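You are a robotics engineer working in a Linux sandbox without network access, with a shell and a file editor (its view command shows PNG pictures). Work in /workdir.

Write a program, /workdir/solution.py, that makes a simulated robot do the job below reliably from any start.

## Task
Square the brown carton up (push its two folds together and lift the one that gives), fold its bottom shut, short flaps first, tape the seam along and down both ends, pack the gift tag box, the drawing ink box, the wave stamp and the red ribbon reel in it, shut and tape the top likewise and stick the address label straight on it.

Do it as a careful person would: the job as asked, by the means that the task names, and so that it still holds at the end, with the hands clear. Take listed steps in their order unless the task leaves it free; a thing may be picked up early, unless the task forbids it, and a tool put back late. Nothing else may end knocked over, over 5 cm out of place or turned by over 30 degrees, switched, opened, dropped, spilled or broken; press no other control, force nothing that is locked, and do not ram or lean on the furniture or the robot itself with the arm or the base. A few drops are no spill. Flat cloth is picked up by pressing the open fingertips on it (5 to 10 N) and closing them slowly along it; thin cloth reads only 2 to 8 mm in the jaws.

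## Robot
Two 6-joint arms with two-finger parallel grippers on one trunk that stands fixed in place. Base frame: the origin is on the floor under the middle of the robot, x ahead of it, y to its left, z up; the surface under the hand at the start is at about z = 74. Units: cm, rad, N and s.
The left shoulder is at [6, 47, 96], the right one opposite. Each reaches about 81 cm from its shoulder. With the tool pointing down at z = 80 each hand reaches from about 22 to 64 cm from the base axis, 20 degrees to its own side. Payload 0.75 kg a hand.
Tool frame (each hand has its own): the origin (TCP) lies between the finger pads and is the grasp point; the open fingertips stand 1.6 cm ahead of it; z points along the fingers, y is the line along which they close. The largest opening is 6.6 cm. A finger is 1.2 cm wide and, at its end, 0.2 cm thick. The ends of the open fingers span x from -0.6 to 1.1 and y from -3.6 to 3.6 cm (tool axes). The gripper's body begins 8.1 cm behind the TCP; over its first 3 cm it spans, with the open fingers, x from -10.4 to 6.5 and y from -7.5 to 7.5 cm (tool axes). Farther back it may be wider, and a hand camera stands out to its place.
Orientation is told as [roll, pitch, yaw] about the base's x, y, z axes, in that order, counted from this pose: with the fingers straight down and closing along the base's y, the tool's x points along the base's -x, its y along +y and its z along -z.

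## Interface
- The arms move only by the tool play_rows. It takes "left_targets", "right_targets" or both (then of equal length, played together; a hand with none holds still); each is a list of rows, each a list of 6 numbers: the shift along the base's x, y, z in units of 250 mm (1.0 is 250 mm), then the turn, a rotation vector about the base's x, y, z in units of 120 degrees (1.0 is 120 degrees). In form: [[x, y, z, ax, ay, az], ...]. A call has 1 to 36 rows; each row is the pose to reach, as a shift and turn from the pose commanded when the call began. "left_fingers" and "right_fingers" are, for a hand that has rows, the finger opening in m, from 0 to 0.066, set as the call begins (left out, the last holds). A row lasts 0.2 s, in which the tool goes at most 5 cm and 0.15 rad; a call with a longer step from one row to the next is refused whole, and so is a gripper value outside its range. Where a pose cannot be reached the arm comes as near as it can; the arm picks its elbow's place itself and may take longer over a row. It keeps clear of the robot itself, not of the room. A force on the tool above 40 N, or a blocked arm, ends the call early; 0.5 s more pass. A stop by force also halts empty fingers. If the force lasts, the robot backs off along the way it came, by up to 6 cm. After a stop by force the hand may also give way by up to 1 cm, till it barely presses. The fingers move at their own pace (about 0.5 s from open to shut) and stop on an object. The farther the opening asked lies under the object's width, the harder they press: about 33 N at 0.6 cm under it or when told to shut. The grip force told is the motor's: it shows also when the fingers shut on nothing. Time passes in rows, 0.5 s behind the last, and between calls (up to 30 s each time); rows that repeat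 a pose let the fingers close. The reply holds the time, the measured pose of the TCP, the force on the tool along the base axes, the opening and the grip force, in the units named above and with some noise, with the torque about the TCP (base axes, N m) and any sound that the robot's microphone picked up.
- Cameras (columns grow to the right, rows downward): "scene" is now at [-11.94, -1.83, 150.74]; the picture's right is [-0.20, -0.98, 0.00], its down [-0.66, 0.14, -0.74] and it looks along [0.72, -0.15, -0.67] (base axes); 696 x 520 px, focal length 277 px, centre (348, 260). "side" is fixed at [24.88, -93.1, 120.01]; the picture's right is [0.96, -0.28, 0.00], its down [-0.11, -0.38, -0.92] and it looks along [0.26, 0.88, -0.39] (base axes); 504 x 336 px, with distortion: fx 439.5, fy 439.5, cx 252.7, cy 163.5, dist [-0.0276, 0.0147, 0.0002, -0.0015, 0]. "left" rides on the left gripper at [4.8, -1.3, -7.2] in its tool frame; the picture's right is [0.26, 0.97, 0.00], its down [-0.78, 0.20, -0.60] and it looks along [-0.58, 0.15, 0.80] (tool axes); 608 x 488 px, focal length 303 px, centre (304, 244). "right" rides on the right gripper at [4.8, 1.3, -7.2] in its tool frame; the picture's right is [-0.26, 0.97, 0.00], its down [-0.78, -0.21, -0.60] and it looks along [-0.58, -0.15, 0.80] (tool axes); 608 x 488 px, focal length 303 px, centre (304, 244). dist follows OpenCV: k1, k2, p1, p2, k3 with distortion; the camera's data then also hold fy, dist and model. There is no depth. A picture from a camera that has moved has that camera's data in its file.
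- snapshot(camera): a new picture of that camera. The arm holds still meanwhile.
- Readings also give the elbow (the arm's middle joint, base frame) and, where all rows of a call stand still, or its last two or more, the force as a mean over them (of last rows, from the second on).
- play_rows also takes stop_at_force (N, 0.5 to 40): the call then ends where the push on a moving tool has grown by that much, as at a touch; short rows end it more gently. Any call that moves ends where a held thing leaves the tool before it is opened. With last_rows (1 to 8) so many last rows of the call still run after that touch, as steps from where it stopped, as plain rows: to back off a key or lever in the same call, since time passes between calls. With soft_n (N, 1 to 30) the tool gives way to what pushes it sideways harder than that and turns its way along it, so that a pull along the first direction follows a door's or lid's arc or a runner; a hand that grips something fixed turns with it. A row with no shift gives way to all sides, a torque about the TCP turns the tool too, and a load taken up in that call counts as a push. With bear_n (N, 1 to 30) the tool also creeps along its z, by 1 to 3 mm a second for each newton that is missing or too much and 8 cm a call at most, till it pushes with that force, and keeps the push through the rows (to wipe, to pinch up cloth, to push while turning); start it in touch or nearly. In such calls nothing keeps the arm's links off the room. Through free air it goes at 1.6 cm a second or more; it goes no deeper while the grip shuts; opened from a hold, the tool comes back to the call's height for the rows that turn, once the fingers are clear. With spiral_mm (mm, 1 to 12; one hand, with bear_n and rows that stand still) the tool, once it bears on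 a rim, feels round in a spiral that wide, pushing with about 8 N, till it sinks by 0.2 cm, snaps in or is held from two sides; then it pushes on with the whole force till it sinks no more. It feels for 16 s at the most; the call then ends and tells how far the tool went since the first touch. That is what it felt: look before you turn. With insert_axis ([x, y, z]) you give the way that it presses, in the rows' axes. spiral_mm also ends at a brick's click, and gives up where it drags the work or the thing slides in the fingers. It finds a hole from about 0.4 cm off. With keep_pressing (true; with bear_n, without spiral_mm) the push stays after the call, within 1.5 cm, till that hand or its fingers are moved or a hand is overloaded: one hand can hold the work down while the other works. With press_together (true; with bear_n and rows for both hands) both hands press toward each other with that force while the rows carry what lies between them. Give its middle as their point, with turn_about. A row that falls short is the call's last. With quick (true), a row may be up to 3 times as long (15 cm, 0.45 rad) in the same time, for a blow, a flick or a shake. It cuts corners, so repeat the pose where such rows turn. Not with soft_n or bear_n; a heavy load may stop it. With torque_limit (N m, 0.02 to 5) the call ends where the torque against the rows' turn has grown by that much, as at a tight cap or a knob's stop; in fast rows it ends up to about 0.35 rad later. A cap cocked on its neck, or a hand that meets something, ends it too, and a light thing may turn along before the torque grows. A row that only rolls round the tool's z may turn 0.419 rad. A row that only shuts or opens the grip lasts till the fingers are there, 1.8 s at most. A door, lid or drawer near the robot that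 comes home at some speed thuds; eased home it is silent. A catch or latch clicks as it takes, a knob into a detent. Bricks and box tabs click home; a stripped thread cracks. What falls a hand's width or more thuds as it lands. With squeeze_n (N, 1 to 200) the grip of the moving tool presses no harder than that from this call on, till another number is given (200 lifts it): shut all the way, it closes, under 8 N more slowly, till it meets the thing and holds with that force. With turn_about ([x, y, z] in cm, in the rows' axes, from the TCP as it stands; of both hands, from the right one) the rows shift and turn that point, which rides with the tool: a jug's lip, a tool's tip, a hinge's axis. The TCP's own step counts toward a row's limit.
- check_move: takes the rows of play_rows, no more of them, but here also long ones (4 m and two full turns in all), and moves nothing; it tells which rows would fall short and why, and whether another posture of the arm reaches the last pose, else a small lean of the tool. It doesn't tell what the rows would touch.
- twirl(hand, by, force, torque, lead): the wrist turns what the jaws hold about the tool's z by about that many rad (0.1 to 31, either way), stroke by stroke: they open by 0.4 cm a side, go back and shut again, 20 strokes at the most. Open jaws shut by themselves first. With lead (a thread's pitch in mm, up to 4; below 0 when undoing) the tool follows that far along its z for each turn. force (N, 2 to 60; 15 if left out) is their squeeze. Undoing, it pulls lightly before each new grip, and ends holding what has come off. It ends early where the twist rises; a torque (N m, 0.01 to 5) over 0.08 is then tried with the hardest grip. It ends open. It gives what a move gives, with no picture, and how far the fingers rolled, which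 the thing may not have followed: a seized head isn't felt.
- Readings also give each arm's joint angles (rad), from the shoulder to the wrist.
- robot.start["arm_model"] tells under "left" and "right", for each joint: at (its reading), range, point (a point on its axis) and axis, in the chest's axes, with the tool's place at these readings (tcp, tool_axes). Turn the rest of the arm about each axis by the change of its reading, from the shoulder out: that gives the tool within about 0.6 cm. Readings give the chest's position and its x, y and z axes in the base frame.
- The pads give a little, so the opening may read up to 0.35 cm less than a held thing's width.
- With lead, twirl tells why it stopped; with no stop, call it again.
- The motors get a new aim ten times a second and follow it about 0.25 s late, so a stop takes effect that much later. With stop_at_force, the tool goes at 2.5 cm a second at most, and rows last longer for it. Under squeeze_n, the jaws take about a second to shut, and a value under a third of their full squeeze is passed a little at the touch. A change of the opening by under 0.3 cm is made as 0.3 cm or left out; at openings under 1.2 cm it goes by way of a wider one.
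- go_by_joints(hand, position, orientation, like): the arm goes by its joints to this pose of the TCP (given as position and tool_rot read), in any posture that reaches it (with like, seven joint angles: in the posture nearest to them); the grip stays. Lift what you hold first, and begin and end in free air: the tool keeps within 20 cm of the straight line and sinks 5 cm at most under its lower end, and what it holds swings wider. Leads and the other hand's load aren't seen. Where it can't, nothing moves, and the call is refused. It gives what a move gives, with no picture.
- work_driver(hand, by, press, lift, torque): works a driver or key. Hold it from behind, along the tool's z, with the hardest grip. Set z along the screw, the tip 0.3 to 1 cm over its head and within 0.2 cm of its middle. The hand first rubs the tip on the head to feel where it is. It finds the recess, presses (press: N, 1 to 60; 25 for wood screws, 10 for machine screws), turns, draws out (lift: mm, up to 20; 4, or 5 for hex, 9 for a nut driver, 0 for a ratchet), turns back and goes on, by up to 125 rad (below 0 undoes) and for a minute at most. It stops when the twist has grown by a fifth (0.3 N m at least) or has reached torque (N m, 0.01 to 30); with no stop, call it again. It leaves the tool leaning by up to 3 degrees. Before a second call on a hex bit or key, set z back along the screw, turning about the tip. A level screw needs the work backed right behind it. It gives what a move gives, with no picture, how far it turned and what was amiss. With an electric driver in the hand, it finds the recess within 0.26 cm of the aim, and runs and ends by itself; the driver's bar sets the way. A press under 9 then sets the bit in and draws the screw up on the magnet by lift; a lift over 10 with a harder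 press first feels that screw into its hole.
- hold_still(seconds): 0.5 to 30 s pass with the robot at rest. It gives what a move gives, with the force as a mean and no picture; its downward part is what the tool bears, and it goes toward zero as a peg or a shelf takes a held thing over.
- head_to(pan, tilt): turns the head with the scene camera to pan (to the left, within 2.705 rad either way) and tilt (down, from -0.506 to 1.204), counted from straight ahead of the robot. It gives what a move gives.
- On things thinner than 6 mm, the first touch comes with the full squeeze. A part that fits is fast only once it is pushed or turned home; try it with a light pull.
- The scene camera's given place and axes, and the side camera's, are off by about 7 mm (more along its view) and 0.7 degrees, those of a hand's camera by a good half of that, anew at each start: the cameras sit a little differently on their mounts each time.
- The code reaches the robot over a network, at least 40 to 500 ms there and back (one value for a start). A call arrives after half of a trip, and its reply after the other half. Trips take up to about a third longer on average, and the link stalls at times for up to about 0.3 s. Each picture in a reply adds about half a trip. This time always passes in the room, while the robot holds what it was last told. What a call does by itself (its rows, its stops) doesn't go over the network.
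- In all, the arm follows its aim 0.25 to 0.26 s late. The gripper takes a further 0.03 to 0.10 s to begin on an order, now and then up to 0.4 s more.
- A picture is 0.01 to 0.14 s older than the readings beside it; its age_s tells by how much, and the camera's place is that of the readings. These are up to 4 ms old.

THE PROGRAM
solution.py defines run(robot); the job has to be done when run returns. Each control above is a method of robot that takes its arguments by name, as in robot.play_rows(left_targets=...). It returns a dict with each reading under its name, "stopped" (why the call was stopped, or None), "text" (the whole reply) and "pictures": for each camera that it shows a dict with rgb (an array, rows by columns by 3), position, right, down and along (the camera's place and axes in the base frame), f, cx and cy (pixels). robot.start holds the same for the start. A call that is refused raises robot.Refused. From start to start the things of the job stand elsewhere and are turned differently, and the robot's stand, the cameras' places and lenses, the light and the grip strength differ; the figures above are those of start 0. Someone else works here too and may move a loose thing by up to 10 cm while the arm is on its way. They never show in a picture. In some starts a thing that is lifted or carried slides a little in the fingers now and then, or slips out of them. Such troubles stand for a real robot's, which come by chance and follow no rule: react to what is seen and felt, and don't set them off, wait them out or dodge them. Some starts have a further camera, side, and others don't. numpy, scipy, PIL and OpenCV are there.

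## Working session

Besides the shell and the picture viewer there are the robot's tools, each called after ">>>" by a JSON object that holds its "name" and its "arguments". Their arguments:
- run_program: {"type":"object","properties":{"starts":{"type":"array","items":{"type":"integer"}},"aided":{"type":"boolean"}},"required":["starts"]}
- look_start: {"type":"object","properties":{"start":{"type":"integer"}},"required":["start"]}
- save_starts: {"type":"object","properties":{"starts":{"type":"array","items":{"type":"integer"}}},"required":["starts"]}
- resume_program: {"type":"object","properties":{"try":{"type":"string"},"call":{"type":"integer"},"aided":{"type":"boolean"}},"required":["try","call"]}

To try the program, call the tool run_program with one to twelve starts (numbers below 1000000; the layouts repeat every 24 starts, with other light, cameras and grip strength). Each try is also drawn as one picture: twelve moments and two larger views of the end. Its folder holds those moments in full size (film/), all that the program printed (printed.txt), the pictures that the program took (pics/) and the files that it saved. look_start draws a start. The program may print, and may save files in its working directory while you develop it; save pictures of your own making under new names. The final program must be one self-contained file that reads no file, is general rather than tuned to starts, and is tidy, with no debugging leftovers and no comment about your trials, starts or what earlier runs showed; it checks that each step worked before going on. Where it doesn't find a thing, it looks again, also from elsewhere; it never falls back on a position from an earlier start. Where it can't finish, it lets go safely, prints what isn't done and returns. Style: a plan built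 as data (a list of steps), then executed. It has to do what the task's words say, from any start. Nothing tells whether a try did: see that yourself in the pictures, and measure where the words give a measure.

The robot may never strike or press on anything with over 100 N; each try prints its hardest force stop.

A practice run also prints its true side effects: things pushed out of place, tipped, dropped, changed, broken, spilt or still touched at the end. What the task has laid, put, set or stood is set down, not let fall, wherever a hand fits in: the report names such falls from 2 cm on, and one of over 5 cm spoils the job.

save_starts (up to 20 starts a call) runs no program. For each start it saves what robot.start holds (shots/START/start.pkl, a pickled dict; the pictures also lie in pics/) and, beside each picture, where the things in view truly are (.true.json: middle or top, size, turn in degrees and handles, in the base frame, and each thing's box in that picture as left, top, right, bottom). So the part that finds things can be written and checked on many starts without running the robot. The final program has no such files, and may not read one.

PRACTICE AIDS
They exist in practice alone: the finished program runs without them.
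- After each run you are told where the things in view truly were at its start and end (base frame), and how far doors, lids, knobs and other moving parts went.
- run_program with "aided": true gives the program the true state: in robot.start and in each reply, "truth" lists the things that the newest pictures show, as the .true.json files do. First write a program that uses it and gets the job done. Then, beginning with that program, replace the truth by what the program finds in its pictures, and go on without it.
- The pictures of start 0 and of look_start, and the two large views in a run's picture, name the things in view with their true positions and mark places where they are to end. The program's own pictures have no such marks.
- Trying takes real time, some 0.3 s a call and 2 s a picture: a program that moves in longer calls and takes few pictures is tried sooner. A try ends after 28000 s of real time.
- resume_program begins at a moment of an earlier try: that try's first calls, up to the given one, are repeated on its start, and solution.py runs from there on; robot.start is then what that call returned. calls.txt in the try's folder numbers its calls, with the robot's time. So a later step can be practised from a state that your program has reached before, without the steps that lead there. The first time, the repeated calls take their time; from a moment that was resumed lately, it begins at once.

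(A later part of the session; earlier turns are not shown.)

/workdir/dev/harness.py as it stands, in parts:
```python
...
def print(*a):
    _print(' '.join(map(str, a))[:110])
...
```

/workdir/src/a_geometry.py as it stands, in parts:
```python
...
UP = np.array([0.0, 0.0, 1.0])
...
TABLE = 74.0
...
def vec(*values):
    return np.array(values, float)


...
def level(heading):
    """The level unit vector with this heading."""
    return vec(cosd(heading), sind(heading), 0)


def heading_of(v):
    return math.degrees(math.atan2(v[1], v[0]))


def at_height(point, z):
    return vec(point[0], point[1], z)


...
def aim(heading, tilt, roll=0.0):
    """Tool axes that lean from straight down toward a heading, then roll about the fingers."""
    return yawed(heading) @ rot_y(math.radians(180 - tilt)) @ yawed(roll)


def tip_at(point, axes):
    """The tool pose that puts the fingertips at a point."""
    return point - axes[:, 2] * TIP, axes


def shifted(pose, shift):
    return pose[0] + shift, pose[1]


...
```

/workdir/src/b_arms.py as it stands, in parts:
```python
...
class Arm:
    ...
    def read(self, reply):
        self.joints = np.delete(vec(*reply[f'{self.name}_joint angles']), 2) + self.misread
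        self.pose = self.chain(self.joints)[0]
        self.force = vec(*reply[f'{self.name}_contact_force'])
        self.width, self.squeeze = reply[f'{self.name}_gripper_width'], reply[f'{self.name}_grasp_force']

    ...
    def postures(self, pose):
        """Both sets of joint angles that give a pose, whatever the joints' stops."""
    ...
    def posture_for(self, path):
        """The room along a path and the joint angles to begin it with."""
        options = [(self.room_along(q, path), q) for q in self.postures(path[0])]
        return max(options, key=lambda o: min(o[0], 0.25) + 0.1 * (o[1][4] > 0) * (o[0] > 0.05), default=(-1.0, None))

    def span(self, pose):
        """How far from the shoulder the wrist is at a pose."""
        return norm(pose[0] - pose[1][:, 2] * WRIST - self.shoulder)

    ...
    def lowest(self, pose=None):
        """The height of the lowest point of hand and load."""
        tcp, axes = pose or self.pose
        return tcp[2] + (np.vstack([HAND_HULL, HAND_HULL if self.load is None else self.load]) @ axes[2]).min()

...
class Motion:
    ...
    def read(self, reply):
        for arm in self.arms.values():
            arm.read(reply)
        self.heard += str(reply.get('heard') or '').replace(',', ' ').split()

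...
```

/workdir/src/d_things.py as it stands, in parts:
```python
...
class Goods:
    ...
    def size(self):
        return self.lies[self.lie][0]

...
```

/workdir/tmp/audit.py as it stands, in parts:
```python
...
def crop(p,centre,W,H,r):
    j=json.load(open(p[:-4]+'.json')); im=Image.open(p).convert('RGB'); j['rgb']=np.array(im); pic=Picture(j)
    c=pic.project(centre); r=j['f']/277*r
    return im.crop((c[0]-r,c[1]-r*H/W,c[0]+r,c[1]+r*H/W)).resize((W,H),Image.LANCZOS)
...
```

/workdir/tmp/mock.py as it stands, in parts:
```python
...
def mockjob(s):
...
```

```bash
cd /workdir && cat src/b_arms.py | sed -n 1,200p; cat tmp/t.py
```

```text
# ---------------------------------------------------------------- the arms

HANDS = ('left', 'right')
OTHER = {'left': 'right', 'right': 'left'}
UPPER_ARM, FOREARM, WRIST, ELBOW_BEND = 30.594, 30.0, 20.0, 0.1974
LOW_STOPS = vec(-3.054, -1.815, 0.62, -3.054, -1.832, -3.054)
HIGH_STOPS = vec(3.054, 1.2217, 3.106, 3.054, 2.199, 3.054)
TRAILING = vec(1.5, 10, 7, 3, 3, 4) / 1000
STIFFNESS = vec(86, 270, 225, 35, 75, 20) * 100
WIDEST, REACH = 6.6, 59.3
HAND_HULL = np.vstack([cuboid((0,), (-3.6, 3.6), (TIP,)), cuboid((-2.2, 2.2), (-8, 8), (-6.5, -9.5)),
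                       cuboid((6.5,), (-3, 3), (-7, -9)), cuboid((-10.4,), (-2.5, 2.5), (-10, -13.5)),
                       cuboid((-3, 3), (-3, 3), (-WRIST,))])


class Slipped(Trouble):
    """What the fingers held has left them."""


class Arm:
    """One arm's kinematics, its latest readings and what it has been told.

    A pose is (TCP, tool axes).  misread: what has to be added to the joints' readings; offset: how far the hand has been
    seen off besides; load: the corners of what is held; bearing: where pushes act; the last two in the tool's axes.
    """

    def __init__(self, name):
        self.name, self.sense = name, -1.0 if name == 'left' else 1.0
        self.shoulder = vec(6, -47 * self.sense, 96)
        self.pose = self.goal = self.sent = self.joints = self.aimed = self.force = self.width = self.squeeze = None
        self.trim = self.push = self.offset = self.bearing = NONE
        self.lag = self.misread = np.zeros(6)
        self.load = None

    def read(self, reply):
        self.joints = np.delete(vec(*reply[f'{self.name}_joint angles']), 2) + self.misread
        self.pose = self.chain(self.joints)[0]
        self.force = vec(*reply[f'{self.name}_contact_force'])
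        self.width, self.squeeze = reply[f'{self.name}_gripper_width'], reply[f'{self.name}_grasp_force']

    def room(self, joints):
        """The least distance from the joints' stops."""
        return float(np.minimum(joints - self.misread - LOW_STOPS, HIGH_STOPS - joints + self.misread).min())

    def as_read(self, joints):
        """The pose that the robot takes these true joint angles for."""
        return self.chain(joints - self.misread)[0]

    def rest(self):
        """Take the measured pose for the commanded one."""
        self.goal, self.sent, self.aimed = self.pose, self.as_read(self.joints), self.joints
        self.trim = self.push = NONE

    def seen_off(self, by):
        """The hand has been seen so far from where it was thought to be; this holds till it travels elsewhere."""
        self.offset, self.shoulder = self.offset + by, self.shoulder + by
        self.pose, self.goal, self.sent = (shifted(pose, by) for pose in (self.pose, self.goal, self.sent))

    def catch_up(self, free):
        """Trim the command by what the hand is off its goal along these base axes."""
        trim = self.trim + 0.8 * np.clip(self.goal[0] - self.pose[0], -1.5, 1.5) * free
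        self.trim = trim * 3 / max(3, norm(trim))

    def chain(self, joints):
        """The pose, the elbow, the wrist and the axes of the six joints."""
        waist = rot_z(self.sense * joints[0])
        elbow = self.shoulder + waist @ rot_y(joints[1] + ELBOW_BEND)[:, 2] * UPPER_ARM
        forearm = waist @ rot_y(joints[1] + joints[2])
        wrist = elbow + forearm[:, 2] * FOREARM
        rolled = forearm @ rot_z(self.sense * joints[3])
        axes = rolled @ rot_y(joints[4]) @ rot_z(self.sense * joints[5])
        pins = [self.sense * UP, waist[:, 1], waist[:, 1], self.sense * forearm[:, 2], rolled[:, 1], self.sense * axes[:, 2]]
        return (wrist + axes[:, 2] * WRIST, axes), elbow, wrist, np.array(pins)

    def postures(self, pose):
        """Both sets of joint angles that give a pose, whatever the joints' stops."""
        x, y, z = pose[0] - pose[1][:, 2] * WRIST - self.shoulder
        span = math.sqrt(x * x + y * y + z * z)
        if not 5 < span < UPPER_ARM + FOREARM - 0.01:
            return []
        waist, slope = math.atan2(y, x), math.atan2(math.hypot(x, y), z)
        upper = slope - math.acos((UPPER_ARM ** 2 + span ** 2 - FOREARM ** 2) / (2 * UPPER_ARM * span)) - ELBOW_BEND
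        fore = slope + math.acos((FOREARM ** 2 + span ** 2 - UPPER_ARM ** 2) / (2 * FOREARM * span))
        m = (rot_z(waist) @ rot_y(fore)).T @ pose[1]
        bend = math.acos(min(1.0, max(-1.0, m[2, 2])))
        return [vec(self.sense * waist, upper, fore - upper, self.sense * math.atan2(k * m[1, 2], k * m[0, 2]),
                    k * bend, self.sense * math.atan2(k * m[2, 1], -k * m[2, 0])) for k in (1, -1)]

    def nearest(self, pose, joints):
        return min(self.postures(pose), key=lambda q: abs(q - joints)[3:5].sum(), default=None)

    def room_along(self, joints, path):
        """The least distance from the joints' stops and from a straight wrist along a path; below 0 if it is not possible."""
        room, last = self.room(joints), path[0]
        for pose in path[1:]:
            distance, angle = gap(last, pose)
            for part in between(last, pose, math.ceil(max(distance / 4, angle / 0.15, 1))):
                following = self.nearest(part, joints)
                if following is None or abs(following - joints).max() > 0.9:
                    return -1.0
                joints, room = following, min(room, self.room(following), abs(following[4]) - 0.1)
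            last = pose
        return room

    def posture_for(self, path):
        """The room along a path and the joint angles to begin it with."""
        options = [(self.room_along(q, path), q) for q in self.postures(path[0])]
        return max(options, key=lambda o: min(o[0], 0.25) + 0.1 * (o[1][4] > 0) * (o[0] > 0.05), default=(-1.0, None))

    def span(self, pose):
        """How far from the shoulder the wrist is at a pose."""
        return norm(pose[0] - pose[1][:, 2] * WRIST - self.shoulder)

    def within_reach(self, pose):
        """The pose, drawn in if it is a little too far off."""
        out = pose[0] - pose[1][:, 2] * WRIST - self.shoulder
        return shifted(pose, -unit(out) * np.clip(norm(out) - REACH, 0, 3))

    def commands(self, path, push):
        """What to command so that the soft joints follow a path and press with a force: (pose, joints' state) a row."""
        lag, last, rows = self.lag, self.aimed, []
        for i, pose in enumerate(path):
            joints = self.nearest(self.within_reach(shifted(pose, self.trim)), last)
            if joints is None or self.room(joints) < min(-0.1, self.room(last) - 1e-6) or abs(joints - last).max() > 0.7:
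                raise Trouble(f'the {self.name} arm cannot follow its path at {np.round(pose[0])}')
            lag, last = np.clip(lag + (joints - last) / 0.012, -1, 1), joints
            (tcp, axes), elbow, wrist, pins = self.chain(joints)
            levers = np.cross(pins, tcp - np.array([self.shoulder, self.shoulder, elbow, wrist, wrist, wrist]))
            yielding = (levers + np.cross(pins, axes @ self.bearing)) / STIFFNESS[:, None]
            upper, fore, hand = np.diff([self.shoulder, elbow, wrist, tcp], axis=0) @ np.cross(pins[1], UP) / (30, 30, 20)
            sag = vec(0, 12 * upper + 11 * fore + 3 * hand, 6 * fore + 3 * hand, -0.55 * levers[3, 2], -0.25 * levers[4, 2], 0) / 1000
            force = self.push + (push - self.push) * min(1, (i + 1) / min(len(path), 4))
            told = np.clip(joints + TRAILING * lag - sag + yielding @ force, LOW_STOPS + self.misread - 0.01, HIGH_STOPS + self.misread + 0.01)
            rows.append((self.as_read(told), (lag, joints)))
        return rows

    def lowest(self, pose=None):
        """The height of the lowest point of hand and load."""
        tcp, axes = pose or self.pose
        return tcp[2] + (np.vstack([HAND_HULL, HAND_HULL if self.load is None else self.load]) @ axes[2]).min()

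    def raised(self, pose, floor):
        """The pose lifted till hand and load clear a height, and drawn in if the arm is too short for that."""
        tcp = pose[0] + UP * max(0.0, floor - self.lowest(pose))
        out = tcp - pose[1][:, 2] * WRIST - self.shoulder
        if tcp[2] > pose[0][2] and norm(out) > 58:
            tcp = tcp - unit(at_height(out, 0)) * (norm(out[:2]) - math.sqrt(58 ** 2 - out[2] ** 2))
        return tcp, pose[1]

    def sweep(self, first, last, floor):
        """A path that is straight in the joints but keeps above a height."""
        for count in range(2, 120):
            path = [self.chain(first + (last - first) * i / count)[0] for i in range(count + 1)]
            steps = np.array([gap(a, b) for a, b in zip(path, path[1:])]).max(0)
            if steps[0] < 4.4 and steps[1] < 0.135 and abs(last - first).max() / count < 0.2:
                break
        return [self.raised(pose, floor) for pose in path[1:]]


class Motion:
    """Moves the two arms along paths."""

    def __init__(self, robot):
        self.robot = robot
        self.left, self.right = Arm('left'), Arm('right')
        self.arms = {'left': self.left, 'right': self.right}
        self.heard = []
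        self.read(robot.start)
        for arm in self.arms.values():
            arm.rest()

    def read(self, reply):
        for arm in self.arms.values():
            arm.read(reply)
        self.heard += str(reply.get('heard') or '').replace(',', ' ').split()

    def play(self, paths, fingers=None, push=None, **options):
        """Play one path for each named hand, a pose a row."""
        count = max(map(len, paths.values()))
        paths = {hand: path + path[-1:] * (count - len(path)) for hand, path in paths.items()}
        push = {hand: (push or {}).get(hand, self.arms[hand].push) for hand in paths}
        options.update({f'{hand}_fingers': min(width, WIDEST) / 100 for hand, width in (fingers or {}).items()})
        for _ in range(8):
            paths = self._play_till_stop(paths, push, options)
            if not paths:
                return
        raise Trouble('the arm stops again and again')

    def _play_till_stop(self, paths, push, options):
        """Returns what is left of the paths after a harmless stop."""
        arms = [self.arms[hand] for hand in paths]
        rows, last = [], [arm.sent for arm in arms]
        for i, row in enumerate(zip(*(arm.commands(paths[arm.name], push[arm.name]) for arm in arms))):
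            steps = np.array([gap(a, b[0]) for a, b in zip(last, row)]).max(0)
            parts = math.ceil(max(steps[0] / 4.9, steps[1] / 0.147, 1))
            rows += [(i, poses, [state for _, state in row]) for poses in zip(*(between(a, b[0], parts) for a, b in zip(last, row)))]
            last = rows[-1][1]
        for first in range(0, len(rows), 36):
exec(open('/workdir/tmp/mock.py').read())
import traceback,warnings; warnings.simplefilter('ignore')
log=tc=tg=ti=arms=lambda *a,**k: None
def touch_table(job,p): job.move(p)
Motion.feel=lambda s,p: (s.move(p),dict.fromkeys(p,0.))[1]
Arm.squeeze=property(lambda s:20,lambda s,v:None)
Arm.force=property(lambda s:vec(0,0,20),lambda s,v:None)
def look_closely(job,h,g): return g.place.copy()
def see_long_flap(job,k): return find_box(job).folds[k]
def check_unmoved(job): pass
def is_on_feeder(job,p): return False
def rise_of(job,h): return h
_li=lies_inside
def lies_inside(job,g):
    try: _li(job,g)
    except AttributeError: pass
    return True
def wall_angle(job,*a):
    job.tube[3]=next(A); job.floor = max(LOW_FLOOR, TABLE + WIDTH * sind(min(job.tube[3], 90)) + 4); return job.tube[3]
def refine(pic,shape,guess,*a,**k): return Fit(np.array(guess,float),1,1,1)
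def find_box(job,park=HANDS):
    if park: job.park(*park)
    if SP and job.box.middle[2]<80 and job.box.folds[0]==0: SP.pop(); job.box.folds[:2]=0 if SP else -27
    job.floor = job.box.middle[2] + LONG_HINGE + FLAP * max(map(cosd, job.box.folds)) + 2.5
    return job.box
def stands(job): job.park(); return job.box is not None
def find_gun(p,g,r): return g
def find_label(p,g,r): return g if r==8 else None
def find_goods(p,goods,g,r): return g.copy()
def sight_gun(job,*t): job.gun_hold=(vec(4.7,0,0),aim(0,BETA,180)); return 3
def bare_spots(p,b,s): return s if traceback.extract_stack()[-2].name=='turn_over' else []
def seam_hues(p,b,s): return np.array([[[0,0],[1,1],[0,0]]]*len(s))
def looks_raised(*a): return False
class H(list):
    def __contains__(s,x): return True
Job.heard=property(lambda s:H(),lambda s,v:None)
for st,edge,hd,BETA in ((0,28,18,42),(21,35,18,52),(16,23,12,58),(22,28,24,36),(2,30,18,45),(16,28,18,45)):
    job,m=mockjob(st); job.edge=edge; job.tube=vec(max(42.5,edge+8.5)-1,-15.5,hd,2,TABLE); A=iter((90,90,90,90)); SP=[1,1,1]
    job.gun_home=job.gun; job.gun=vec(edge+12,-63,0)
    for g,(x,y) in zip(job.goods,shelf_spots(job)): g.place=vec(x,y,heading_of(vec(x,y,0)-job.right.shoulder),TABLE)
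    print(st,job.label)
    for p in PLAN[6:]:
        m.width=lambda h,w:max(w,next(g for g in GOODS if g.name==p[2]).size[1] if p[1] is pack else 2.1 if p[1] in (tape_seam,park_gun,return_gun,check_tape) and h=='right' else .3 if p[1] in (turn_round,ease_far_flap,fold_long_flap,fold_short_flaps,stand_up) else 0)
        m.least=9; t0=m.t; m.clear=9; L=job.label; m.blocks=[(L[:3]+level(L[2])*2.6,6,6,81.45),(L[:3],5.7,3.8,81.5)]
        try:
            p[1](job,*p[2:])
            if m.clear<1.5 and p[1] is not take_label: print('    FEEDER',p[0],round(m.clear,1),m.cwhere)
            if m.least<.12: print('    ',p[0],round(m.least,2),m.where)
        except Trouble as e: print(edge,hd,p[0],e,[f.name+':'+str(f.lineno) for f in traceback.extract_tb(e.__traceback__)][1:]); break
    else: print('ok',m.t,m.gbj,m.calls)
```

```bash
cd /workdir && python3 - <<'E'
from PIL import Image, ImageDraw
d='runs/098_start1033/'
ims=[]
for n in ['pics/130_scene.png','pics/143_scene.png','pics/156_scene.png','film/11_220s.png']:
    im=Image.open(d+n).convert('RGB')
    s=im.size[0]/696
    c=im.crop([int(v*s) for v in (210,170,410,330)]).resize((500,400),Image.LANCZOS)
    ImageDraw.Draw(c).text((4,4),n,fill='yellow'); ims.append(c)
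for n in ['pics/158_right.png','pics/161_right.png']:
    c=Image.open(d+n).convert('RGB').resize((500,400)); ImageDraw.Draw(c).text((4,4),n,fill='yellow'); ims.append(c)
o=Image.new('RGB',(1500,800))
for i,c in enumerate(ims): o.paste(c,(i%3*500,i//3*400))
o.save('tmp/C.png')
E
cat tmp/mock.py; cat dev/harness.py | head -80; sed -n 200,330p src/b_arms.py
```

```text
exec(open('/workdir/tmp/lib.py').read())
class Refused(Exception): pass
DENSE=np.vstack([cuboid(np.linspace(-10.4,3,6),(-2.5,0,2.5),(-10,-13.5)),cuboid((-3,3),(-3,3),np.linspace(-10,-30,8)),cuboid((-2.2,2.2),np.linspace(-8,8,7),(-9.5,))])
class Mock:
    """kinematics only"""
    Refused=Refused
    def __init__(m,s):
        m.start=pickle.load(open(f'/workdir/shots/{s}/start.pkl','rb')); m.r=dict(m.start); m.A={h:Arm(h) for h in HANDS}; m.t=0; m.calls=0; m.gbj=0; m.cmd={}
        for h,a in m.A.items(): a.read(m.start); m.cmd[h]=a.pose
        m.width=lambda h,w: w; m.least=9
    def reply(m):
        m.calls+=1
        for h,a in m.A.items():
            m.r[h+'_position']=a.pose[0]; m.r[h+'_tool_rot']=Rotation.from_matrix(a.pose[1]@TOOL_DOWN).as_euler('xyz'); m.r[h+'_joint angles']=np.insert(a.joints,2,0)
        m.r['t']=m.t; return dict(m.r)
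    def play_rows(m,**k):
        for h,a in m.A.items():
            if h+'_targets' in k:
                p,R=m.cmd[h]; last=(p,R)
                for row in k[h+'_targets']:
                    pose=(p+vec(*row[:3])*25,exp_rot(vec(*row[3:])*math.pi/1.5)@R); g=gap(last,pose); assert g[0]<=5 and g[1]<=.15,g; last=pose
                    q=a.nearest(pose,a.joints)
                    if q is None or min((q-LOW_STOPS+vec(0,0,.15,0,0,0)).min(),(HIGH_STOPS-q).min())<0: raise Trouble(f'MOCK limit {h} {pose[0]} {q}')
                    a.joints=q; w=norm(a.chain(q)[2]-a.shoulder); rm=np.minimum(q-LOW_STOPS,HIGH_STOPS-q); kk=rm.argmin()
                    if getattr(m,'blocks',None):
                        c=clearance(pose[0]+np.vstack([hand_points(m.r[h+'_gripper_width']),DENSE])@pose[1].T,m.blocks)
                        if c<m.clear: m.clear=c; m.cwhere=(h,np.round(pose[0]).tolist())
                    if rm[kk]<m.least: m.least=rm[kk]; m.where=(h,int(kk)+1,np.round(pose[0]).tolist(),round(w,1))
                a.pose=m.cmd[h]=pose; n=len(k[h+'_targets'])
                if h+'_fingers' in k: m.r[h+'_gripper_width']=m.width(h,k[h+'_fingers']*100)
        m.t+=n*.2+.7; return m.reply()
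    def go_by_joints(m,hand,position,orientation,like):
        a=m.A[hand]; a.pose=m.cmd[hand]=(vec(*position),Rotation.from_euler('xyz',orientation).as_matrix()@TOOL_DOWN); a.joints=a.nearest(a.pose,np.delete(like,2)); m.gbj+=1; m.t+=3; return m.reply()
    def head_to(m,**k): return m.reply()
    def hold_still(m,seconds): m.t+=seconds; return m.reply()
_c=Arm.commands
def _cmd(s,path,push):
    rows=_c(s,path,push); return [(shifted(p,s.trim),r[1]) for p,r in zip(path,rows)]
Arm.commands=_cmd
Job.look=lambda job,camera='scene': None
Job.settle=lambda *a,**k: None
def mockjob(s):
    global SPY
    m=Mock(s); job=Job(m); T=truth(s); SPY=m; m.fresh={}; m.job=job
    job.edge=front_edge(Picture(m.start['pictures']['scene'])); job.edge=min(job.edge,35)
    
    for g in job.goods: g.place=vec(*T[g.name]['centre'][:2],T[g.name]['yaw'],TABLE)
    t=T.get('address label',dict(centre=[62,9],yaw=-90)); job.label=vec(*t['centre'][:2],t['yaw']+90,LABEL_HEIGHT)
    c,K,_,_=true_carton(T); job.tube=vec(*(c+K[:,0]*-7)[:2],heading_of(K[:,0])+90,2)
    t=T.get('blue tape gun'); job.gun=vec(*t['handles'][0][:2],t['yaw']) if t else vec(46.5,-53,-5)
    return job,m


# ================= DEV HARNESS =================
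import glob, pickle, os, traceback
from scipy.optimize import least_squares
np.set_printoptions(precision=1, suppress=True, linewidth=170)
STOP = None; FROM = None; EXTRA = None; QUIET = True
def freeze(o):
    if isinstance(o, dict): return ('#dict', [(freeze(k), freeze(v)) for k, v in o.items()])
    if isinstance(o, (list, tuple, set)): return ('#' + type(o).__name__, [freeze(v) for v in o])
    if type(o).__name__ in globals() and hasattr(o, '__dict__'): return ('#obj', type(o).__name__, freeze(o.__dict__))
    return o
def thaw(o):
    if not isinstance(o, tuple): return o
    if o[0] == '#goods': return o[1]
    if o[0] == '#dict': return {thaw(k): thaw(v) for k, v in o[1]}
    if o[0] == '#obj':
        x = object.__new__(globals()[o[1]]); x.__dict__.update(thaw(o[2])); return x
    return {'#list': list, '#tuple': tuple, '#set': set}[o[0]](thaw(v) for v in o[1])
class Spy:
    def __init__(s, robot):
        s.r = robot; s.start = robot.start; s.Refused = robot.Refused; s.n = 0; s.t = robot.start['t']; s.pics = 0
        s.truth = {t['name']: t for t in robot.start.get('truth', [])}; s.fresh = {}; s.shots = []; s.job = None; s.step = ''; s.pending = None
    def __getattr__(s, name):
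        def call(**k):
            if s.pending:
                n, st, hs = s.pending; s.pending = None
                open('trace.txt', 'a').write(re.sub(r' +', ' ', f'{n} {s.t:.0f} ' + '>'.join(st[-3:]) + ''.join(f' {h[0].upper()} {a.goal[0]} d{a.pose[0] - a.goal[0]} F{np.round(a.force)} w{a.width}' for h in hs for a in [s.job.arms[h]])).replace('[ ', '[').replace('. ', ' ').replace('.]', ']') + '\n')
            r = getattr(s.r, name)(**k); s.n += 1; s.t = r.get('t', s.t)
            if name == 'play_rows':
                s.pending = (s.n, [f.name for f in traceback.extract_stack()[:-1] if f.name not in ('go', 'run', 'execute', '<module>', '_run_code', '_run_module_as_main', 'play', '_play_till_stop', 'call')], [h for h in HANDS if h + '_targets' in k])
            if r.get('stopped'): log('STOP', r['stopped'][:120])
            odd = [x for x in r if not x.startswith(('left_', 'right_', 'chest', 'head')) and not x.startswith(('stops so', 'stopped in', 'taken')) and 'joints allow' not in x and x not in ('t', 'stopped', 'text', 'pictures', 'truth', 'heard')]
            if odd: log('ODD', s.n, name, {x: str(r[x])[:150] for x in odd})
            open('text.txt', 'a').write(f'#{s.n} {name} ' + r.get('text', '')[:1500] + '\n')
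            if r.get('heard') and 'rip' not in r['heard'] or 'snap' in str(r.get('heard')): log('heard', r['heard'])
            if name == 'snapshot':
                s.pics += 1; s.fresh = {t['name']: t for t in r.get('truth', [])}; s.truth.update(s.fresh)
                raw = {a: b for a, b in r['pictures'][k['camera']].items() if a != 'rgb'}
                s.shots.append(dict(n=s.n, t=s.t, step=s.step, camera=k['camera'], raw=raw, truth=s.fresh, job=state(s.job)))
                pickle.dump(s.shots, open('shots.pkl', 'wb'))
            return r
        return call
_print = print
def print(*a):
    _print(' '.join(map(str, a))[:110])
def state(job): return freeze({k: v for k, v in job.__dict__.items() if k != 'robot'})
def log(*a):
    t = ' '.join([f'{SPY.t:.0f}'] + [str(np.round(x, 1) if isinstance(x, (float, np.ndarray)) else x) for x in a])
    t = re.sub(r' +', ' ', t).replace('[ ', '[').replace(' ]', ']')
    open('log.txt', 'a').write(t + '\n')
    if not QUIET: print(t)
def true_carton(T=None):
    T = {k[13:]: v for k, v in (SPY.fresh if T is None else T).items() if k.startswith('brown carton')}
    a = [T[k]['now'] for k in ('left wall', 'right wall') if k in T] + [180 - T[k]['now'] for k in ('back wall',) if k in T]
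    th = math.radians(a[0]) if a else math.pi / 2
    e = vec(math.cos(th), -math.sin(th), 0); n = vec(math.sin(th), math.cos(th), 0)
    mid = {'front': -7 * e + vec(0, .175, 0), 'back': 7 * e - vec(0, .175, 0), 'left': vec(-10, 0, 0) - .175 * n, 'right': vec(10, 0, 0) + .175 * n}
    P = []
    for k, t in T.items():
        w = k.split()
        if k == '': P.append((mid['front'], t['centre']))
        elif k.endswith('wall'): P.append((mid[w[0]], t['centre']))
        elif k.endswith('flap'): P.append((mid[w[0]] + UP * (5.07 if w[0] in ('front', 'back') else 4.68) * (1 if w[1] == 'top' else -1), t['pivot']))
    if len(P) < 3: return None
    A = np.array([p[0] for p in P]); B = np.array([p[1] for p in P], float)
    K = Rotation.align_vectors(B - B.mean(0), A - A.mean(0))[0].as_matrix(); c = B.mean(0) - K @ A.mean(0)
    return c, K, math.degrees(th), {''.join(x[0] for x in k.split()[:2]): round(t['now']) for k, t in sorted(T.items()) if k.endswith('flap')}
def tc(tag='', snap=False):
    if snap: SPY.snapshot(camera='scene')
    r = true_carton()
    if r: log(tag, 'TRUE c', r[0], 'ex', round(heading_of(r[1][:, 0]), 1), 'ez', str(np.round(r[1][:, 2], 2).tolist()), 'th', round(r[2]), ' '.join(f'{k}{v}' for k, v in r[3].items() if abs(v) > 4))
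def ti(name):
    t = SPY.fresh.get(name)
    return (vec(*t['centre']), t['yaw'], t.get('tilt')) if t else None
def true_gun(T, near):
    t = T.get('blue tape gun')
    if not t: return None
    H = vec(*t['handles'][0]); d = vec(*t['centre']) - H
    def res(x):
        for first in range(0, len(rows), 36):
            chunk = rows[first:first + 36]
            targets = {f'{arm.name}_targets': [[*((poses[k][0] - arm.sent[0]) / 25).tolist(),
                                                *(log_rot(poses[k][1] @ arm.sent[1].T) * 1.5 / math.pi).tolist()]
                                               for _, poses, _ in chunk] for k, arm in enumerate(arms)}
            reply = self.robot.play_rows(**targets, **options)
            self.read(reply)
            short = [key for key in reply if 'out of reach' in key]
            if reply['stopped'] or short:
                for arm in arms:
                    arm.rest()
                why = reply['stopped'] or short[0]
                if 'left the tool' not in why:
                    raise Trouble(why)
                if any(arm.load is not None and (len(arms) == 1 or f'{arm.name} hand' in why) for arm in arms):
                    raise Slipped(why)
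                row = int((re.findall(r'row (\d+)', why) or [1])[0])
                return {hand: path[chunk[min(row, len(chunk)) - 1][0]:] for hand, path in paths.items()}
            for arm, pose, state in zip(arms, *chunk[-1][1:]):
                arm.goal, arm.sent, arm.push = paths[arm.name][chunk[-1][0]], pose, push[arm.name]
                arm.lag, arm.aimed = state
        return None

    def move(self, ways, speed=15.0, spin=0.6, hold=0, **options):
        """Go straight through a pose or a list of poses with each named hand, both in step."""
        ways = {hand: way if isinstance(way, list) else [way] for hand, way in ways.items()}
        paths = {hand: [self.arms[hand].goal] for hand in ways}
        for k in range(max(map(len, ways.values()))):
            ends = {hand: way[min(k, len(way) - 1)] for hand, way in ways.items()}
            distance, angle = np.array([gap(paths[hand][-1], ends[hand]) for hand in ways]).max(0)
            count = math.ceil(max(distance / speed * 5, angle / spin * 5, 1) - 1e-6)
            for hand in ways:
                paths[hand] += between(paths[hand][-1], ends[hand], count)
        self.play({hand: path[1:] + path[-1:] * hold for hand, path in paths.items()}, **options)

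    def shift(self, hand, by, **options):
        self.move({hand: shifted(self.arms[hand].goal, by)}, **options)

    def stay(self, hands, rows=3, **options):
        self.play({hand: [self.arms[hand].goal] * rows for hand in hands}, **options)

    def grip(self, hand, width, rows=4, **options):
        self.stay([hand], rows, fingers={hand: width}, **options)

    def settle(self, *hands, within=0.25, free=(1, 1, 1)):
        """Trim the command till the hands read where they are meant to be, along the base axes in which they are free."""
        for _ in range(3):
            off = [arm for arm in map(self.arms.get, hands) if norm((arm.goal[0] - arm.pose[0]) * free) > within]
            if not off:
                return
            for arm in off:
                arm.catch_up(free)
            self.stay([arm.name for arm in off], 2)

    def descend(self, hand, pose):
        """Go down to a pose step by step; False, and up again, if something is in the way."""
        arm = self.arms[hand]
        first = arm.goal
        for count, stage in enumerate(between(first, pose, math.ceil(gap(first, pose)[0]))):
            step, before = arm.goal[0][2] - stage[0][2], arm.pose[0][2]
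            self.move({hand: stage}, speed=6)
            behind = arm.pose[0][2] - stage[0][2]
            if count == 0:
                arm.trim = arm.trim - UP * np.clip(behind - 0.15, 0, 0.6)
            elif before - arm.pose[0][2] < 0.4 * step and behind > 0.85:
                self.move({hand: first})
                return False
        return True

    def lower(self, hand, pose):
        """Go down to a pose in small steps, but no farther than the hand follows."""
        arm = self.arms[hand]
        for stage in between(arm.goal, pose, math.ceil(gap(arm.goal, pose)[0] / 0.6)):
            before = arm.pose[0][2]
            self.move({hand: stage}, speed=3, hold=1)
            if before - arm.pose[0][2] < 0.2 and arm.pose[0][2] - stage[0][2] > 0.4:
                return False
        return True

    def feel(self, poses):
        """Lower each hand from above its pose in small steps till it sinks no more; returns how far above the pose it is then."""
        depth = dict.fromkeys(poses, -0.9)
        self.move({hand: shifted(pose, UP * 0.9) for hand, pose in poses.items()}, speed=4, hold=1)
        sinking = list(poses)
        while sinking:
            before = {hand: self.arms[hand].pose[0][2] for hand in sinking}
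            for hand in sinking:
                depth[hand] += 0.45
            self.move({hand: shifted(poses[hand], -UP * depth[hand]) for hand in sinking}, speed=2.5, hold=1)
            sinking = [hand for hand in sinking if before[hand] - self.arms[hand].pose[0][2] > 0.15
                       or self.arms[hand].pose[0][2] - self.arms[hand].goal[0][2] < 0.1]
            if max(depth.values()) > 2.6:
                raise Trouble('nothing is felt under the fingers')
        log('felt', *[f'{h} {depth[h]:.1f} {self.arms[h].pose[0][2] - poses[h][0][2]:.2f}' for h in poses])
        return {hand: self.arms[hand].pose[0][2] - pose[0][2] for hand, pose in poses.items()}

    def press(self, poses, force):
        """Feel for what lies under each hand at its pose and press on it."""
        heights = self.feel(poses)
        for hand, height in heights.items():
            self.arms[hand].seen_off(-UP * height)
        self.move(poses, speed=3, hold=1, push=dict.fromkeys(poses, -UP * force))
        return heights

    def by_joints(self, arm, pose, like):
        joints = arm.nearest(pose, like)
        if joints is None:
            raise Trouble(f'the {arm.name} hand cannot reach {np.round(pose[0])}')
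        sent = arm.as_read(joints)
        reply = self.robot.go_by_joints(hand=arm.name, position=(sent[0] - arm.offset).tolist(), orientation=roll_pitch_yaw(sent[1] @ TOOL_DOWN),
                                        like=np.insert(joints - arm.misread, 2, 0).tolist())
        self.read(reply)
        arm.rest()
        if reply['stopped']:
            raise Trouble(reply['stopped'])
        arm.goal, arm.sent, arm.aimed = pose, sent, arm.nearest(pose, arm.joints)

    def take_stock(self):
        """Make sure of what both arms are told, by a small move to a stated pose."""
        for arm in self.arms.values():
            self.by_joints(arm, arm.raised(arm.pose, arm.lowest() + 1), arm.joints)

    def lift(self, hands, floor, push=None, speed=18.0):
        """Ease off and rise till these hands clear a height."""
        arms = [self.arms[hand] for hand in hands]
        ups = {arm.name: arm.raised(arm.goal, floor) for arm in arms}
        push = {hand: (push or {}).get(hand, NONE) for hand in hands}
        if any(gap(ups[arm.name], arm.goal)[0] > 0.2 or norm(arm.push - push[arm.name]) > 0 for arm in arms):
            self.move(ups, speed, push=push)

    def travel(self, ways, floor, fingers=None, speed=15.0, push=None):
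```

View /workdir/tmp/C.png

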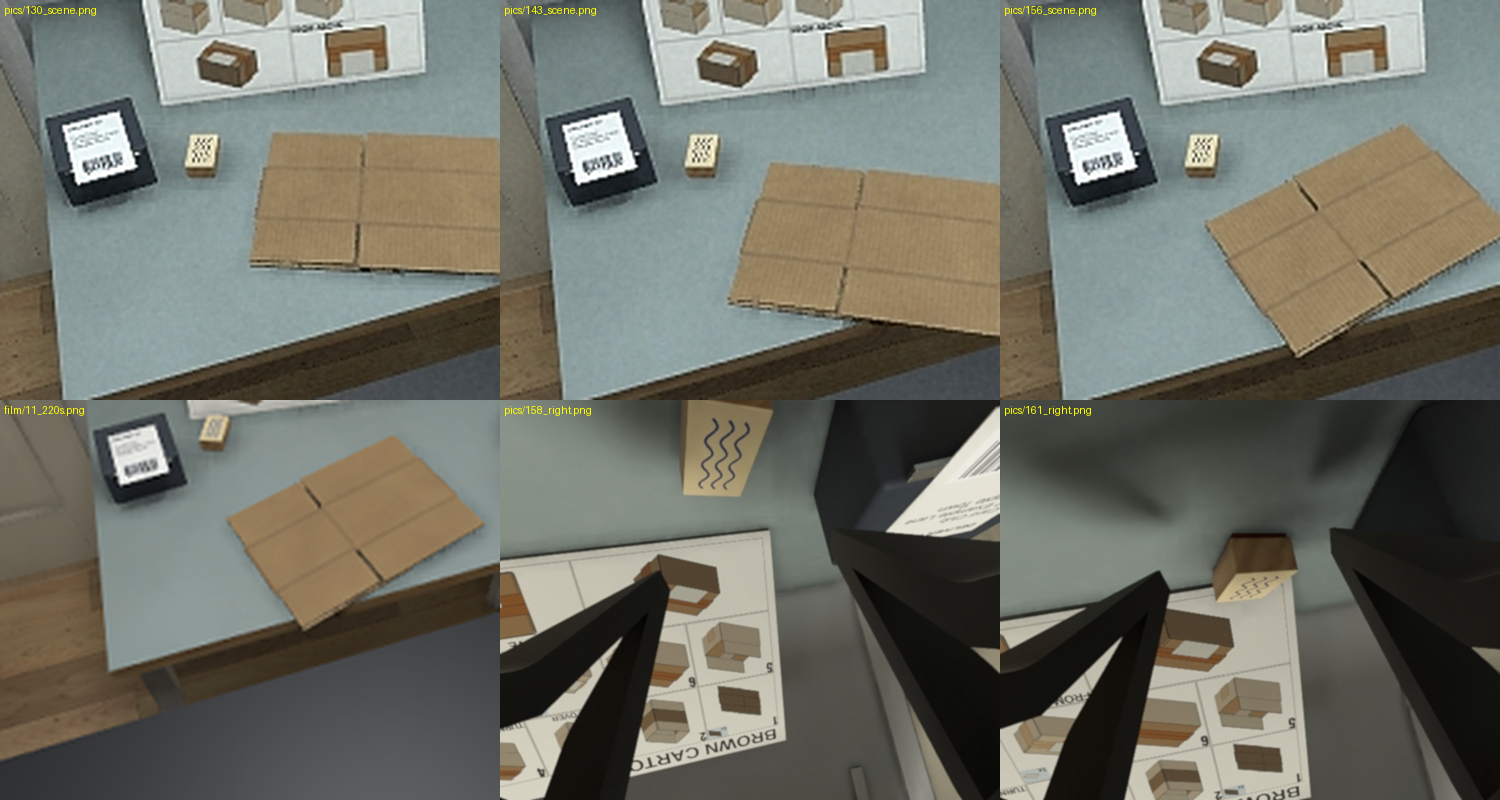

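```bash
cd /workdir && grep -n "def aim" -A6 src/a_geometry.py && grep -n "def tip_at" -A4 src/a_geometry.py && sed -n 330,380p src/b_arms.py && grep -n "GOODS" -A8 src/d_things.py | head -30 && sed -n 80,200p dev/harness.py && cat tmp/lib.py | head -20 && cat > tmp/r.py <<'E'
exec(open('/workdir/tmp/mock.py').read())
job,m=mockjob(1)
g=next(g for g in job.goods if 'stamp' in g.name)
print(g.size, job.label)
place=vec(70.1,-5.1,-12,TABLE)
for tilt in (46,50,54,58,62,66):
  for roll in (0,180):
    out=[]
    for behind in (1.1,0,-1):
        hd=heading_of(place[:3]-job.right.shoulder); axes=aim(hd,tilt,roll)
        top=at_height(place,TABLE+g.size[2]+.4)+level(hd-20)*behind-level(hd)*.3
        way=[tip_at(top-level(hd-20)*8*s,axes) for s in (0,.5,1)]
        out.append((round(job.right.span(way[0]),1), round(job.right.posture_for([shifted(way[0],UP*6)]+way)[0],2)))
    print(tilt,roll,out,round(job.right.lowest(way[0])-TABLE,1))
E
python3 tmp/r.py
```

```text
100:def aim(heading, tilt, roll=0.0):
101-    """Tool axes that lean from straight down toward a heading, then roll about the fingers."""
102-    return yawed(heading) @ rot_y(math.radians(180 - tilt)) @ yawed(roll)
103-
104-
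105-def tip_at(point, axes):
106-    """The tool pose that puts the fingertips at a point."""
105:def tip_at(point, axes):
106-    """The tool pose that puts the fingertips at a point."""
107-    return point - axes[:, 2] * TIP, axes
108-
109-
    def travel(self, ways, floor, fingers=None, speed=15.0, push=None):
        """Up, across above a height and down to the first pose of each way, in a posture that can go on along that way."""
        ways = {hand: way if isinstance(way, list) else [way] for hand, way in ways.items()}
        self.lift(list(ways), floor, push)
        paths = {}
        for hand, way in ways.items():
            arm = self.arms[hand]
            arm.seen_off(-arm.offset)
            arm.trim, above = NONE, arm.raised(way[0], floor)
            room, joints = arm.posture_for([above] + way)
            if room < -0.05:
                raise Trouble(f'the {hand} hand cannot reach {np.round(way[0][0])}')
            present = arm.nearest(arm.goal, arm.joints)
            if present[4] * joints[4] < 0 or min(abs(present[4]), abs(joints[4])) < 0.12:
                self.lift([hand], floor + 7, push)
                above = arm.raised(above, floor + 7)
                self.by_joints(arm, above, joints)
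                paths[hand] = [above]
            else:
                paths[hand] = arm.sweep(present, joints, floor)
        self.play(paths, fingers, push)
        if any(gap(self.arms[hand].goal, way[0])[0] > 0.05 for hand, way in ways.items()):
            self.move({hand: way[0] for hand, way in ways.items()}, speed)
48:GOODS = (Goods('gift tag box', (((9.0, 5.2, 3.0), 'teal white'), ((9.0, 3.0, 5.2), 'teal white'), ((5.2, 3.0, 9.0), 'teal white'))),
49-         Goods('drawing ink box', (((4.2, 4.2, 5.5), 'yellow navy'), ((5.5, 4.2, 4.2), 'yellow navy'))),
50-         Goods('wave stamp', (((6.4, 4.0, 2.7), 'cream card'), ((6.4, 2.7, 4.0), 'card rubber cream'), ((4.0, 2.7, 6.4), 'card rubber cream'),
51-                              ((6.4, 4.0, 2.7), 'rubber card cream'))),
52-         Goods('red ribbon reel', (((5.2, 5.2, 2.4), 'red white'), ((5.2, 2.4, 5.2), 'red white')), is_round=True))
53-
54-
55-def placed(points, values, z=0.0):
56-    return points @ yawed(values[2]).T + vec(values[0], values[1], z)
    def res(x):
        G = exp_rot(x)
        return [*(G @ vec(9.37, 1.8, 0) - d) * 5, math.degrees(math.acos(np.clip(G[2, 2], -1, 1))) - t['tilt'], wrap(heading_of(G[:, 0]) - t['yaw']) * math.hypot(G[0, 0], G[1, 0]) * .5]
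    return H, exp_rot(least_squares(res, log_rot(near)).x)
def tg(*fit):
    job = SPY.job; box = job.box; G = job.right.pose[1] @ job.gun_hold[1].T; t = true_gun(SPY.fresh, G); c = true_carton(); B = np.array([box.along, box.across, UP])
    o = ['gun est', B @ (on_gun(job, ROLLER) - box.top), 'bank', round(math.degrees(G[2, 2]))]
    if t and c:
        ex = c[1][:, 0] * np.sign(c[1][:, 0] @ box.along); B = np.array([ex, np.cross(UP, ex), UP])
        o += ['TRUE', B @ (t[0] + t[1] @ ROLLER - c[0] - UP * 5.25), 'bank', round(math.degrees(t[1][2, 2])), 'yaw', round(math.degrees(t[1][:, 2] @ ex)), 'lean', round(math.degrees(math.atan2(t[1][:, 0] @ ex, -t[1][2, 0])))]
    log(*o, 'F', np.round(B @ job.right.force), *fit)
def arms(tag='', hands=HANDS):
    log(tag, *[x for h in hands for a in [SPY.job.arms[h]] for x in (h[0].upper(), a.pose[0], 'd', a.pose[0] - a.goal[0], 'F', np.round(a.force), 'w', a.width)])
def run(robot):
    global SPY
    SPY = Spy(robot); job = SPY.job = Job(SPY); first = 0; saved = []
    if robot.start['t'] > 0:
        for f in sorted(glob.glob('/workdir/runs/*/steps.pkl'), reverse=True):
            hit = [e for e in pickle.load(open(f, 'rb')) if -6 < e['t'] - SPY.t < 3 and all(abs(e['p'][h] - job.arms[h].joints).max() < 0.02 for h in HANDS if len(e['p'][h]) == 6) and len(e['p']['left']) == 6]
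            if hit:
                e = hit[-1]
                if FROM: e = ([x for x in hit if x['next'] == FROM] or hit)[0]
                job.__dict__.update(thaw(e['job'])); job.left, job.right = job.arms['left'], job.arms['right']; job.held = {h: v and (next(g for g in job.goods if g.name == v[0].name), v[1]) for h, v in job.held.items()}; SPY.n = e['n']
                for a in job.arms.values():
                    for k, v in Arm(a.name).__dict__.items(): a.__dict__.setdefault(k, v)
                name = FROM or e['next']; first = [p[0] for p in PLAN].index(name) if name else len(PLAN); print('resumed', f[14:17], name); break
        else: print('NO STATE'); return
    def wrapped(i, what, act):
        def go(job, *a):
            SPY.step = what
            try: act(job, *a)
            except Exception as e:
                log('TROUBLE in', what, ':', str(e)[:150], [f.name + ':' + str(f.lineno) for f in traceback.extract_tb(e.__traceback__)[1:(4 if isinstance(e, Trouble) else 12)]]); raise
            saved.append(dict(t=SPY.t, n=SPY.n, p={h: job.arms[h].joints - job.arms[h].misread for h in HANDS}, job=state(job), next=PLAN[i + 1][0] if i + 1 < len(PLAN) else None))
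            pickle.dump(saved, open('steps.pkl', 'wb')); log(f'#{SPY.n} {what}')
        return go
    last = [p[0] for p in PLAN].index(STOP) + 1 if STOP else len(PLAN)
    execute(job, [(p[0], wrapped(i, p[0], p[1]), *p[2:]) for i, p in enumerate(PLAN)][first:last])
    if EXTRA and 'hands clear' in SPY.step: EXTRA(job)
    print('pictures', SPY.pics, 'last step:', SPY.step, SPY.n)
def inspect(job):
    b = job.box
    if b is None: return
    try:
        for hand, pose in (('right', (b.top + b.along * 16 + UP * 12 - b.across * 6, aim(b.heading + 150, 15))), ('right', (b.top - b.along * 3 + UP * 13, aim(b.heading + 60, 5)))):
            job.travel({hand: pose}, job.floor, {hand: WIDEST}); job.look(hand); log('label', ti('address label')); tc()
        job.park()
    except Trouble as e: log('inspect', e)
import glob,json,pickle,time,sys
for f in sorted(glob.glob('/workdir/src/*.py')): exec(compile(open(f).read(),f,'exec'))
np.set_printoptions(precision=2,suppress=True,linewidth=170)
def load(png):
    j=json.load(open(png[:-4]+'.json')); j['rgb']=cv2.imread(png)[...,::-1]; return j
def truth(s):
    T={}
    for f in glob.glob(f'/workdir/shots/{s}/pics/*.true.json'):
        t=json.load(open(f))
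        for e in (t if isinstance(t,list) else t.get('things',t)): T[e['name']]=e
    return T
def draw(pic,parts,sc=3,pad=12,size=None,im=None,text=''):
    px=np.vstack([pic.project(p) for _,p in parts]); lo=np.floor(px.min(0)-pad).astype(int); hi=np.ceil(px.max(0)+pad).astype(int)
    if size:
        m=(lo+hi)//2; r=int((hi-lo).max()/2); lo=m-r; hi=m+r; sc=size/(2*r)
    src=(pic.rgb if im is None else np.dstack([im*255]*3))[...,::-1]
    M=np.float32([[sc,0,(-lo[0])*sc],[0,sc,(-lo[1])*sc]]); o=cv2.warpAffine(np.ascontiguousarray(src),M,(size,size) if size else tuple(((hi-lo)*sc).astype(int)),flags=cv2.INTER_CUBIC)
    o=(255*(o.clip(0,255)/255)**.75).astype(np.uint8)
    for n,rows in outline_samples(pic,parts).items():
        P=px[rows[:,0].astype(int)]*(1-rows[:,2:3])+px[rows[:,1].astype(int)]*rows[:,2:3]
(6.4, 4.0, 2.7) [62.4  7.8  5.  81.5]
46 0 [(61.9, -1.0), (60.9, -1.0), (59.9, -0.13)] 3.1
46 180 [(61.9, -1.0), (60.9, -1.0), (59.9, -0.13)] 3.1
50 0 [(61.0, -1.0), (59.9, -0.13), (59.0, np.float64(-0.04))] 3.1
50 180 [(61.0, -1.0), (59.9, -0.13), (59.0, -0.08)] 2.6
54 0 [(60.2, -1.0), (59.1, -1.0), (58.2, -1.0)] 2.9
54 180 [(60.2, -1.0), (59.1, -1.0), (58.2, -1.0)] 1.5
58 0 [(59.5, -1.0), (58.4, np.float64(-0.07)), (57.5, -1.0)] 2.1
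58 180 [(59.5, -1.0), (58.4, -1.0), (57.5, -1.0)] 0.4
62 0 [(58.9, np.float64(-0.09)), (57.9, np.float64(-0.07)), (56.9, np.float64(-0.08))] 1.4
62 180 [(58.9, np.float64(-0.09)), (57.9, -1.0), (56.9, -1.0)] -0.6
66 0 [(58.5, -1.0), (57.4, np.float64(-0.04)), (56.5, np.float64(0.0))] 0.7
66 180 [(58.5, -1.0), (57.4, -0.09), (56.5, -0.05)] -1.7
```

```bash
cd /workdir && cat > tmp/r.py <<'E'
exec(open('/workdir/tmp/mock.py').read())
job,m=mockjob(1)
g=next(g for g in job.goods if 'stamp' in g.name)
place=vec(70.1,-5.1,0,TABLE)
np.set_printoptions(precision=2)
for behind in (1.1,0.3,-0.5,-1.2):
 for tilt in (42,46,50,54,58,62,66):
    out=[]
    for turn in (-25,-18,-12,-6,0,6,12,18,25):
        hd=heading_of(place[:3]-job.right.shoulder); axes=aim(hd+turn,tilt)
        top=at_height(place,TABLE+g.size[2]+.4)+level(10)*behind-level(hd+turn)*.3
        way=[tip_at(top-level(10)*6*s,axes) for s in (0,.5,1)]
        r,q=job.right.posture_for([shifted(way[0],UP*4)]+way)
        out.append('%5.2f'%r)
    axes=aim(hd,tilt); p=tip_at(top,axes); qs=job.right.postures(p)
    print(behind,tilt,' '.join(out), round(job.right.span(p),1), qs[0] if qs else None)
E
python3 tmp/r.py
```

```text
1.1 42 -1.00 -1.00 -1.00 -1.00 -1.00 -1.00 -1.00 -1.00 -1.00 62.9 None
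1.1 46 -1.00 -1.00 -1.00 -1.00 -1.00 -1.00 -1.00 -1.00 -1.00 61.9 None
1.1 50 -1.00 -1.00 -1.00 -1.00 -1.00 -1.00 -1.00 -1.00 -1.00 61.0 None
1.1 54 -1.00 -1.00 -1.00 -0.21 -0.18 -0.22 -1.00 -1.00 -1.00 60.2 [ 0.57  1.36  0.43  0.02  0.41 -0.02]
1.1 58 -1.00 -0.38 -0.13 -0.09 -0.08 -1.00 -0.14 -1.00 -1.00 59.5 [ 0.57  1.31  0.58  0.03  0.24 -0.04]
1.1 62 -1.00 -0.17 -0.10 -1.00 -0.06 -1.00 -0.11 -0.18 -1.00 58.9 [ 0.57  1.29  0.67  0.08  0.1  -0.09]
1.1 66 -1.00 -0.15 -0.10 -0.07 -0.07 -0.07 -0.10 -0.16 -1.00 58.5 [ 0.57  1.28  0.73  2.78  0.02 -2.78]
0.3 42 -1.00 -1.00 -1.00 -1.00 -1.00 -1.00 -1.00 -1.00 -1.00 62.2 None
0.3 46 -1.00 -1.00 -1.00 -1.00 -1.00 -1.00 -1.00 -1.00 -1.00 61.2 None
0.3 50 -1.00 -1.00 -1.00 -0.24 -0.20 -0.24 -1.00 -1.00 -1.00 60.2 [ 0.57  1.35  0.41  0.01  0.51 -0.01]
0.3 54 -1.00 -0.32 -0.12 -0.07 -0.06 -0.07 -0.12 -0.33 -1.00 59.4 [ 0.57  1.28  0.59  0.01  0.33 -0.01]
0.3 58 -1.00 -0.12 -0.07 -0.04 -1.00 -1.00 -0.07 -0.13 -1.00 58.7 [ 0.57  1.26  0.69  0.02  0.18 -0.02]
0.3 62 -0.30 -0.10 -0.05 -1.00 -0.05 -1.00 -0.05 -0.10 -0.32 58.2 [ 0.57  1.24  0.76  0.07  0.05 -0.08]
0.3 66 -0.20 -0.10 -0.05 -0.03 -0.03 -0.03 -0.05 -0.10 -0.20 57.7 [ 0.57  1.24  0.81  3.08  0.07 -3.09]
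-0.5 42 -1.00 -1.00 -1.00 -1.00 -1.00 -1.00 -1.00 -1.00 -1.00 61.5 None
-0.5 46 -1.00 -1.00 -1.00 -0.33 -0.27 -0.32 -1.00 -1.00 -1.00 60.4 [ 0.58  1.37  0.34 -0.    0.63  0.  ]
-0.5 50 -1.00 -0.34 -0.13 -0.06 -0.05 -0.06 -0.13 -0.32 -1.00 59.5 [ 0.58  1.27  0.58 -0.    0.42  0.  ]
-0.5 54 -1.00 -0.10 -0.04 -0.02 -1.00 -0.02 -0.04 -0.09 -1.00 58.7 [ 0.58  1.23  0.7  -0.    0.27  0.  ]
-0.5 58 -0.21 -0.06 -0.02  0.00 -1.00 -1.00 -0.02 -0.06 -0.20 58.0 [ 0.58  1.21  0.78 -0.01  0.13  0.01]
-0.5 62 -0.14 -0.05 -0.01  0.01 -0.09 -1.00 -0.01 -0.05 -0.13 57.4 [ 0.58  1.21  0.84 -0.12  0.01  0.13]
-0.5 66 -0.13 -0.05 -0.02  0.01  0.01  0.01 -0.01 -0.05 -0.13 57.0 [ 0.58  1.21  0.89 -3.13  0.11  3.13]
-1.2 42 -1.00 -1.00 -1.00 -1.00 -1.00 -1.00 -1.00 -1.00 -1.00 60.8 None
-1.2 46 -1.00 -1.00 -0.20 -0.12 -0.09 -0.11 -0.19 -1.00 -1.00 59.8 [ 0.58  1.28  0.52 -0.01  0.54  0.01]
-1.2 50 -1.00 -0.13 -0.03 -0.01  0.00 -0.01 -0.03 -0.11 -1.00 58.9 [ 0.58  1.22  0.68 -0.01  0.37  0.02]
-1.2 54 -0.20 -0.04 -0.00  0.02 -1.00 -1.00  0.00 -0.04 -0.17 58.1 [ 0.58  1.19  0.78 -0.02  0.23  0.02]
-1.2 58 -0.10 -0.02  0.01  0.04 -0.06 -1.00  0.02 -0.02 -0.09 57.4 [ 0.59  1.18  0.85 -0.05  0.1   0.06]
-1.2 62 -0.09 -0.02  0.02  0.03 -0.07  0.02  0.02 -0.01 -0.08 56.8 [ 0.59  1.18  0.91 -2.93  0.03  2.93]
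-1.2 66 -0.09 -0.02  0.01  0.03  0.04  0.03  0.02 -0.02 -0.08 56.4 [ 0.59  1.18  0.95 -3.1   0.14  3.1 ]
```

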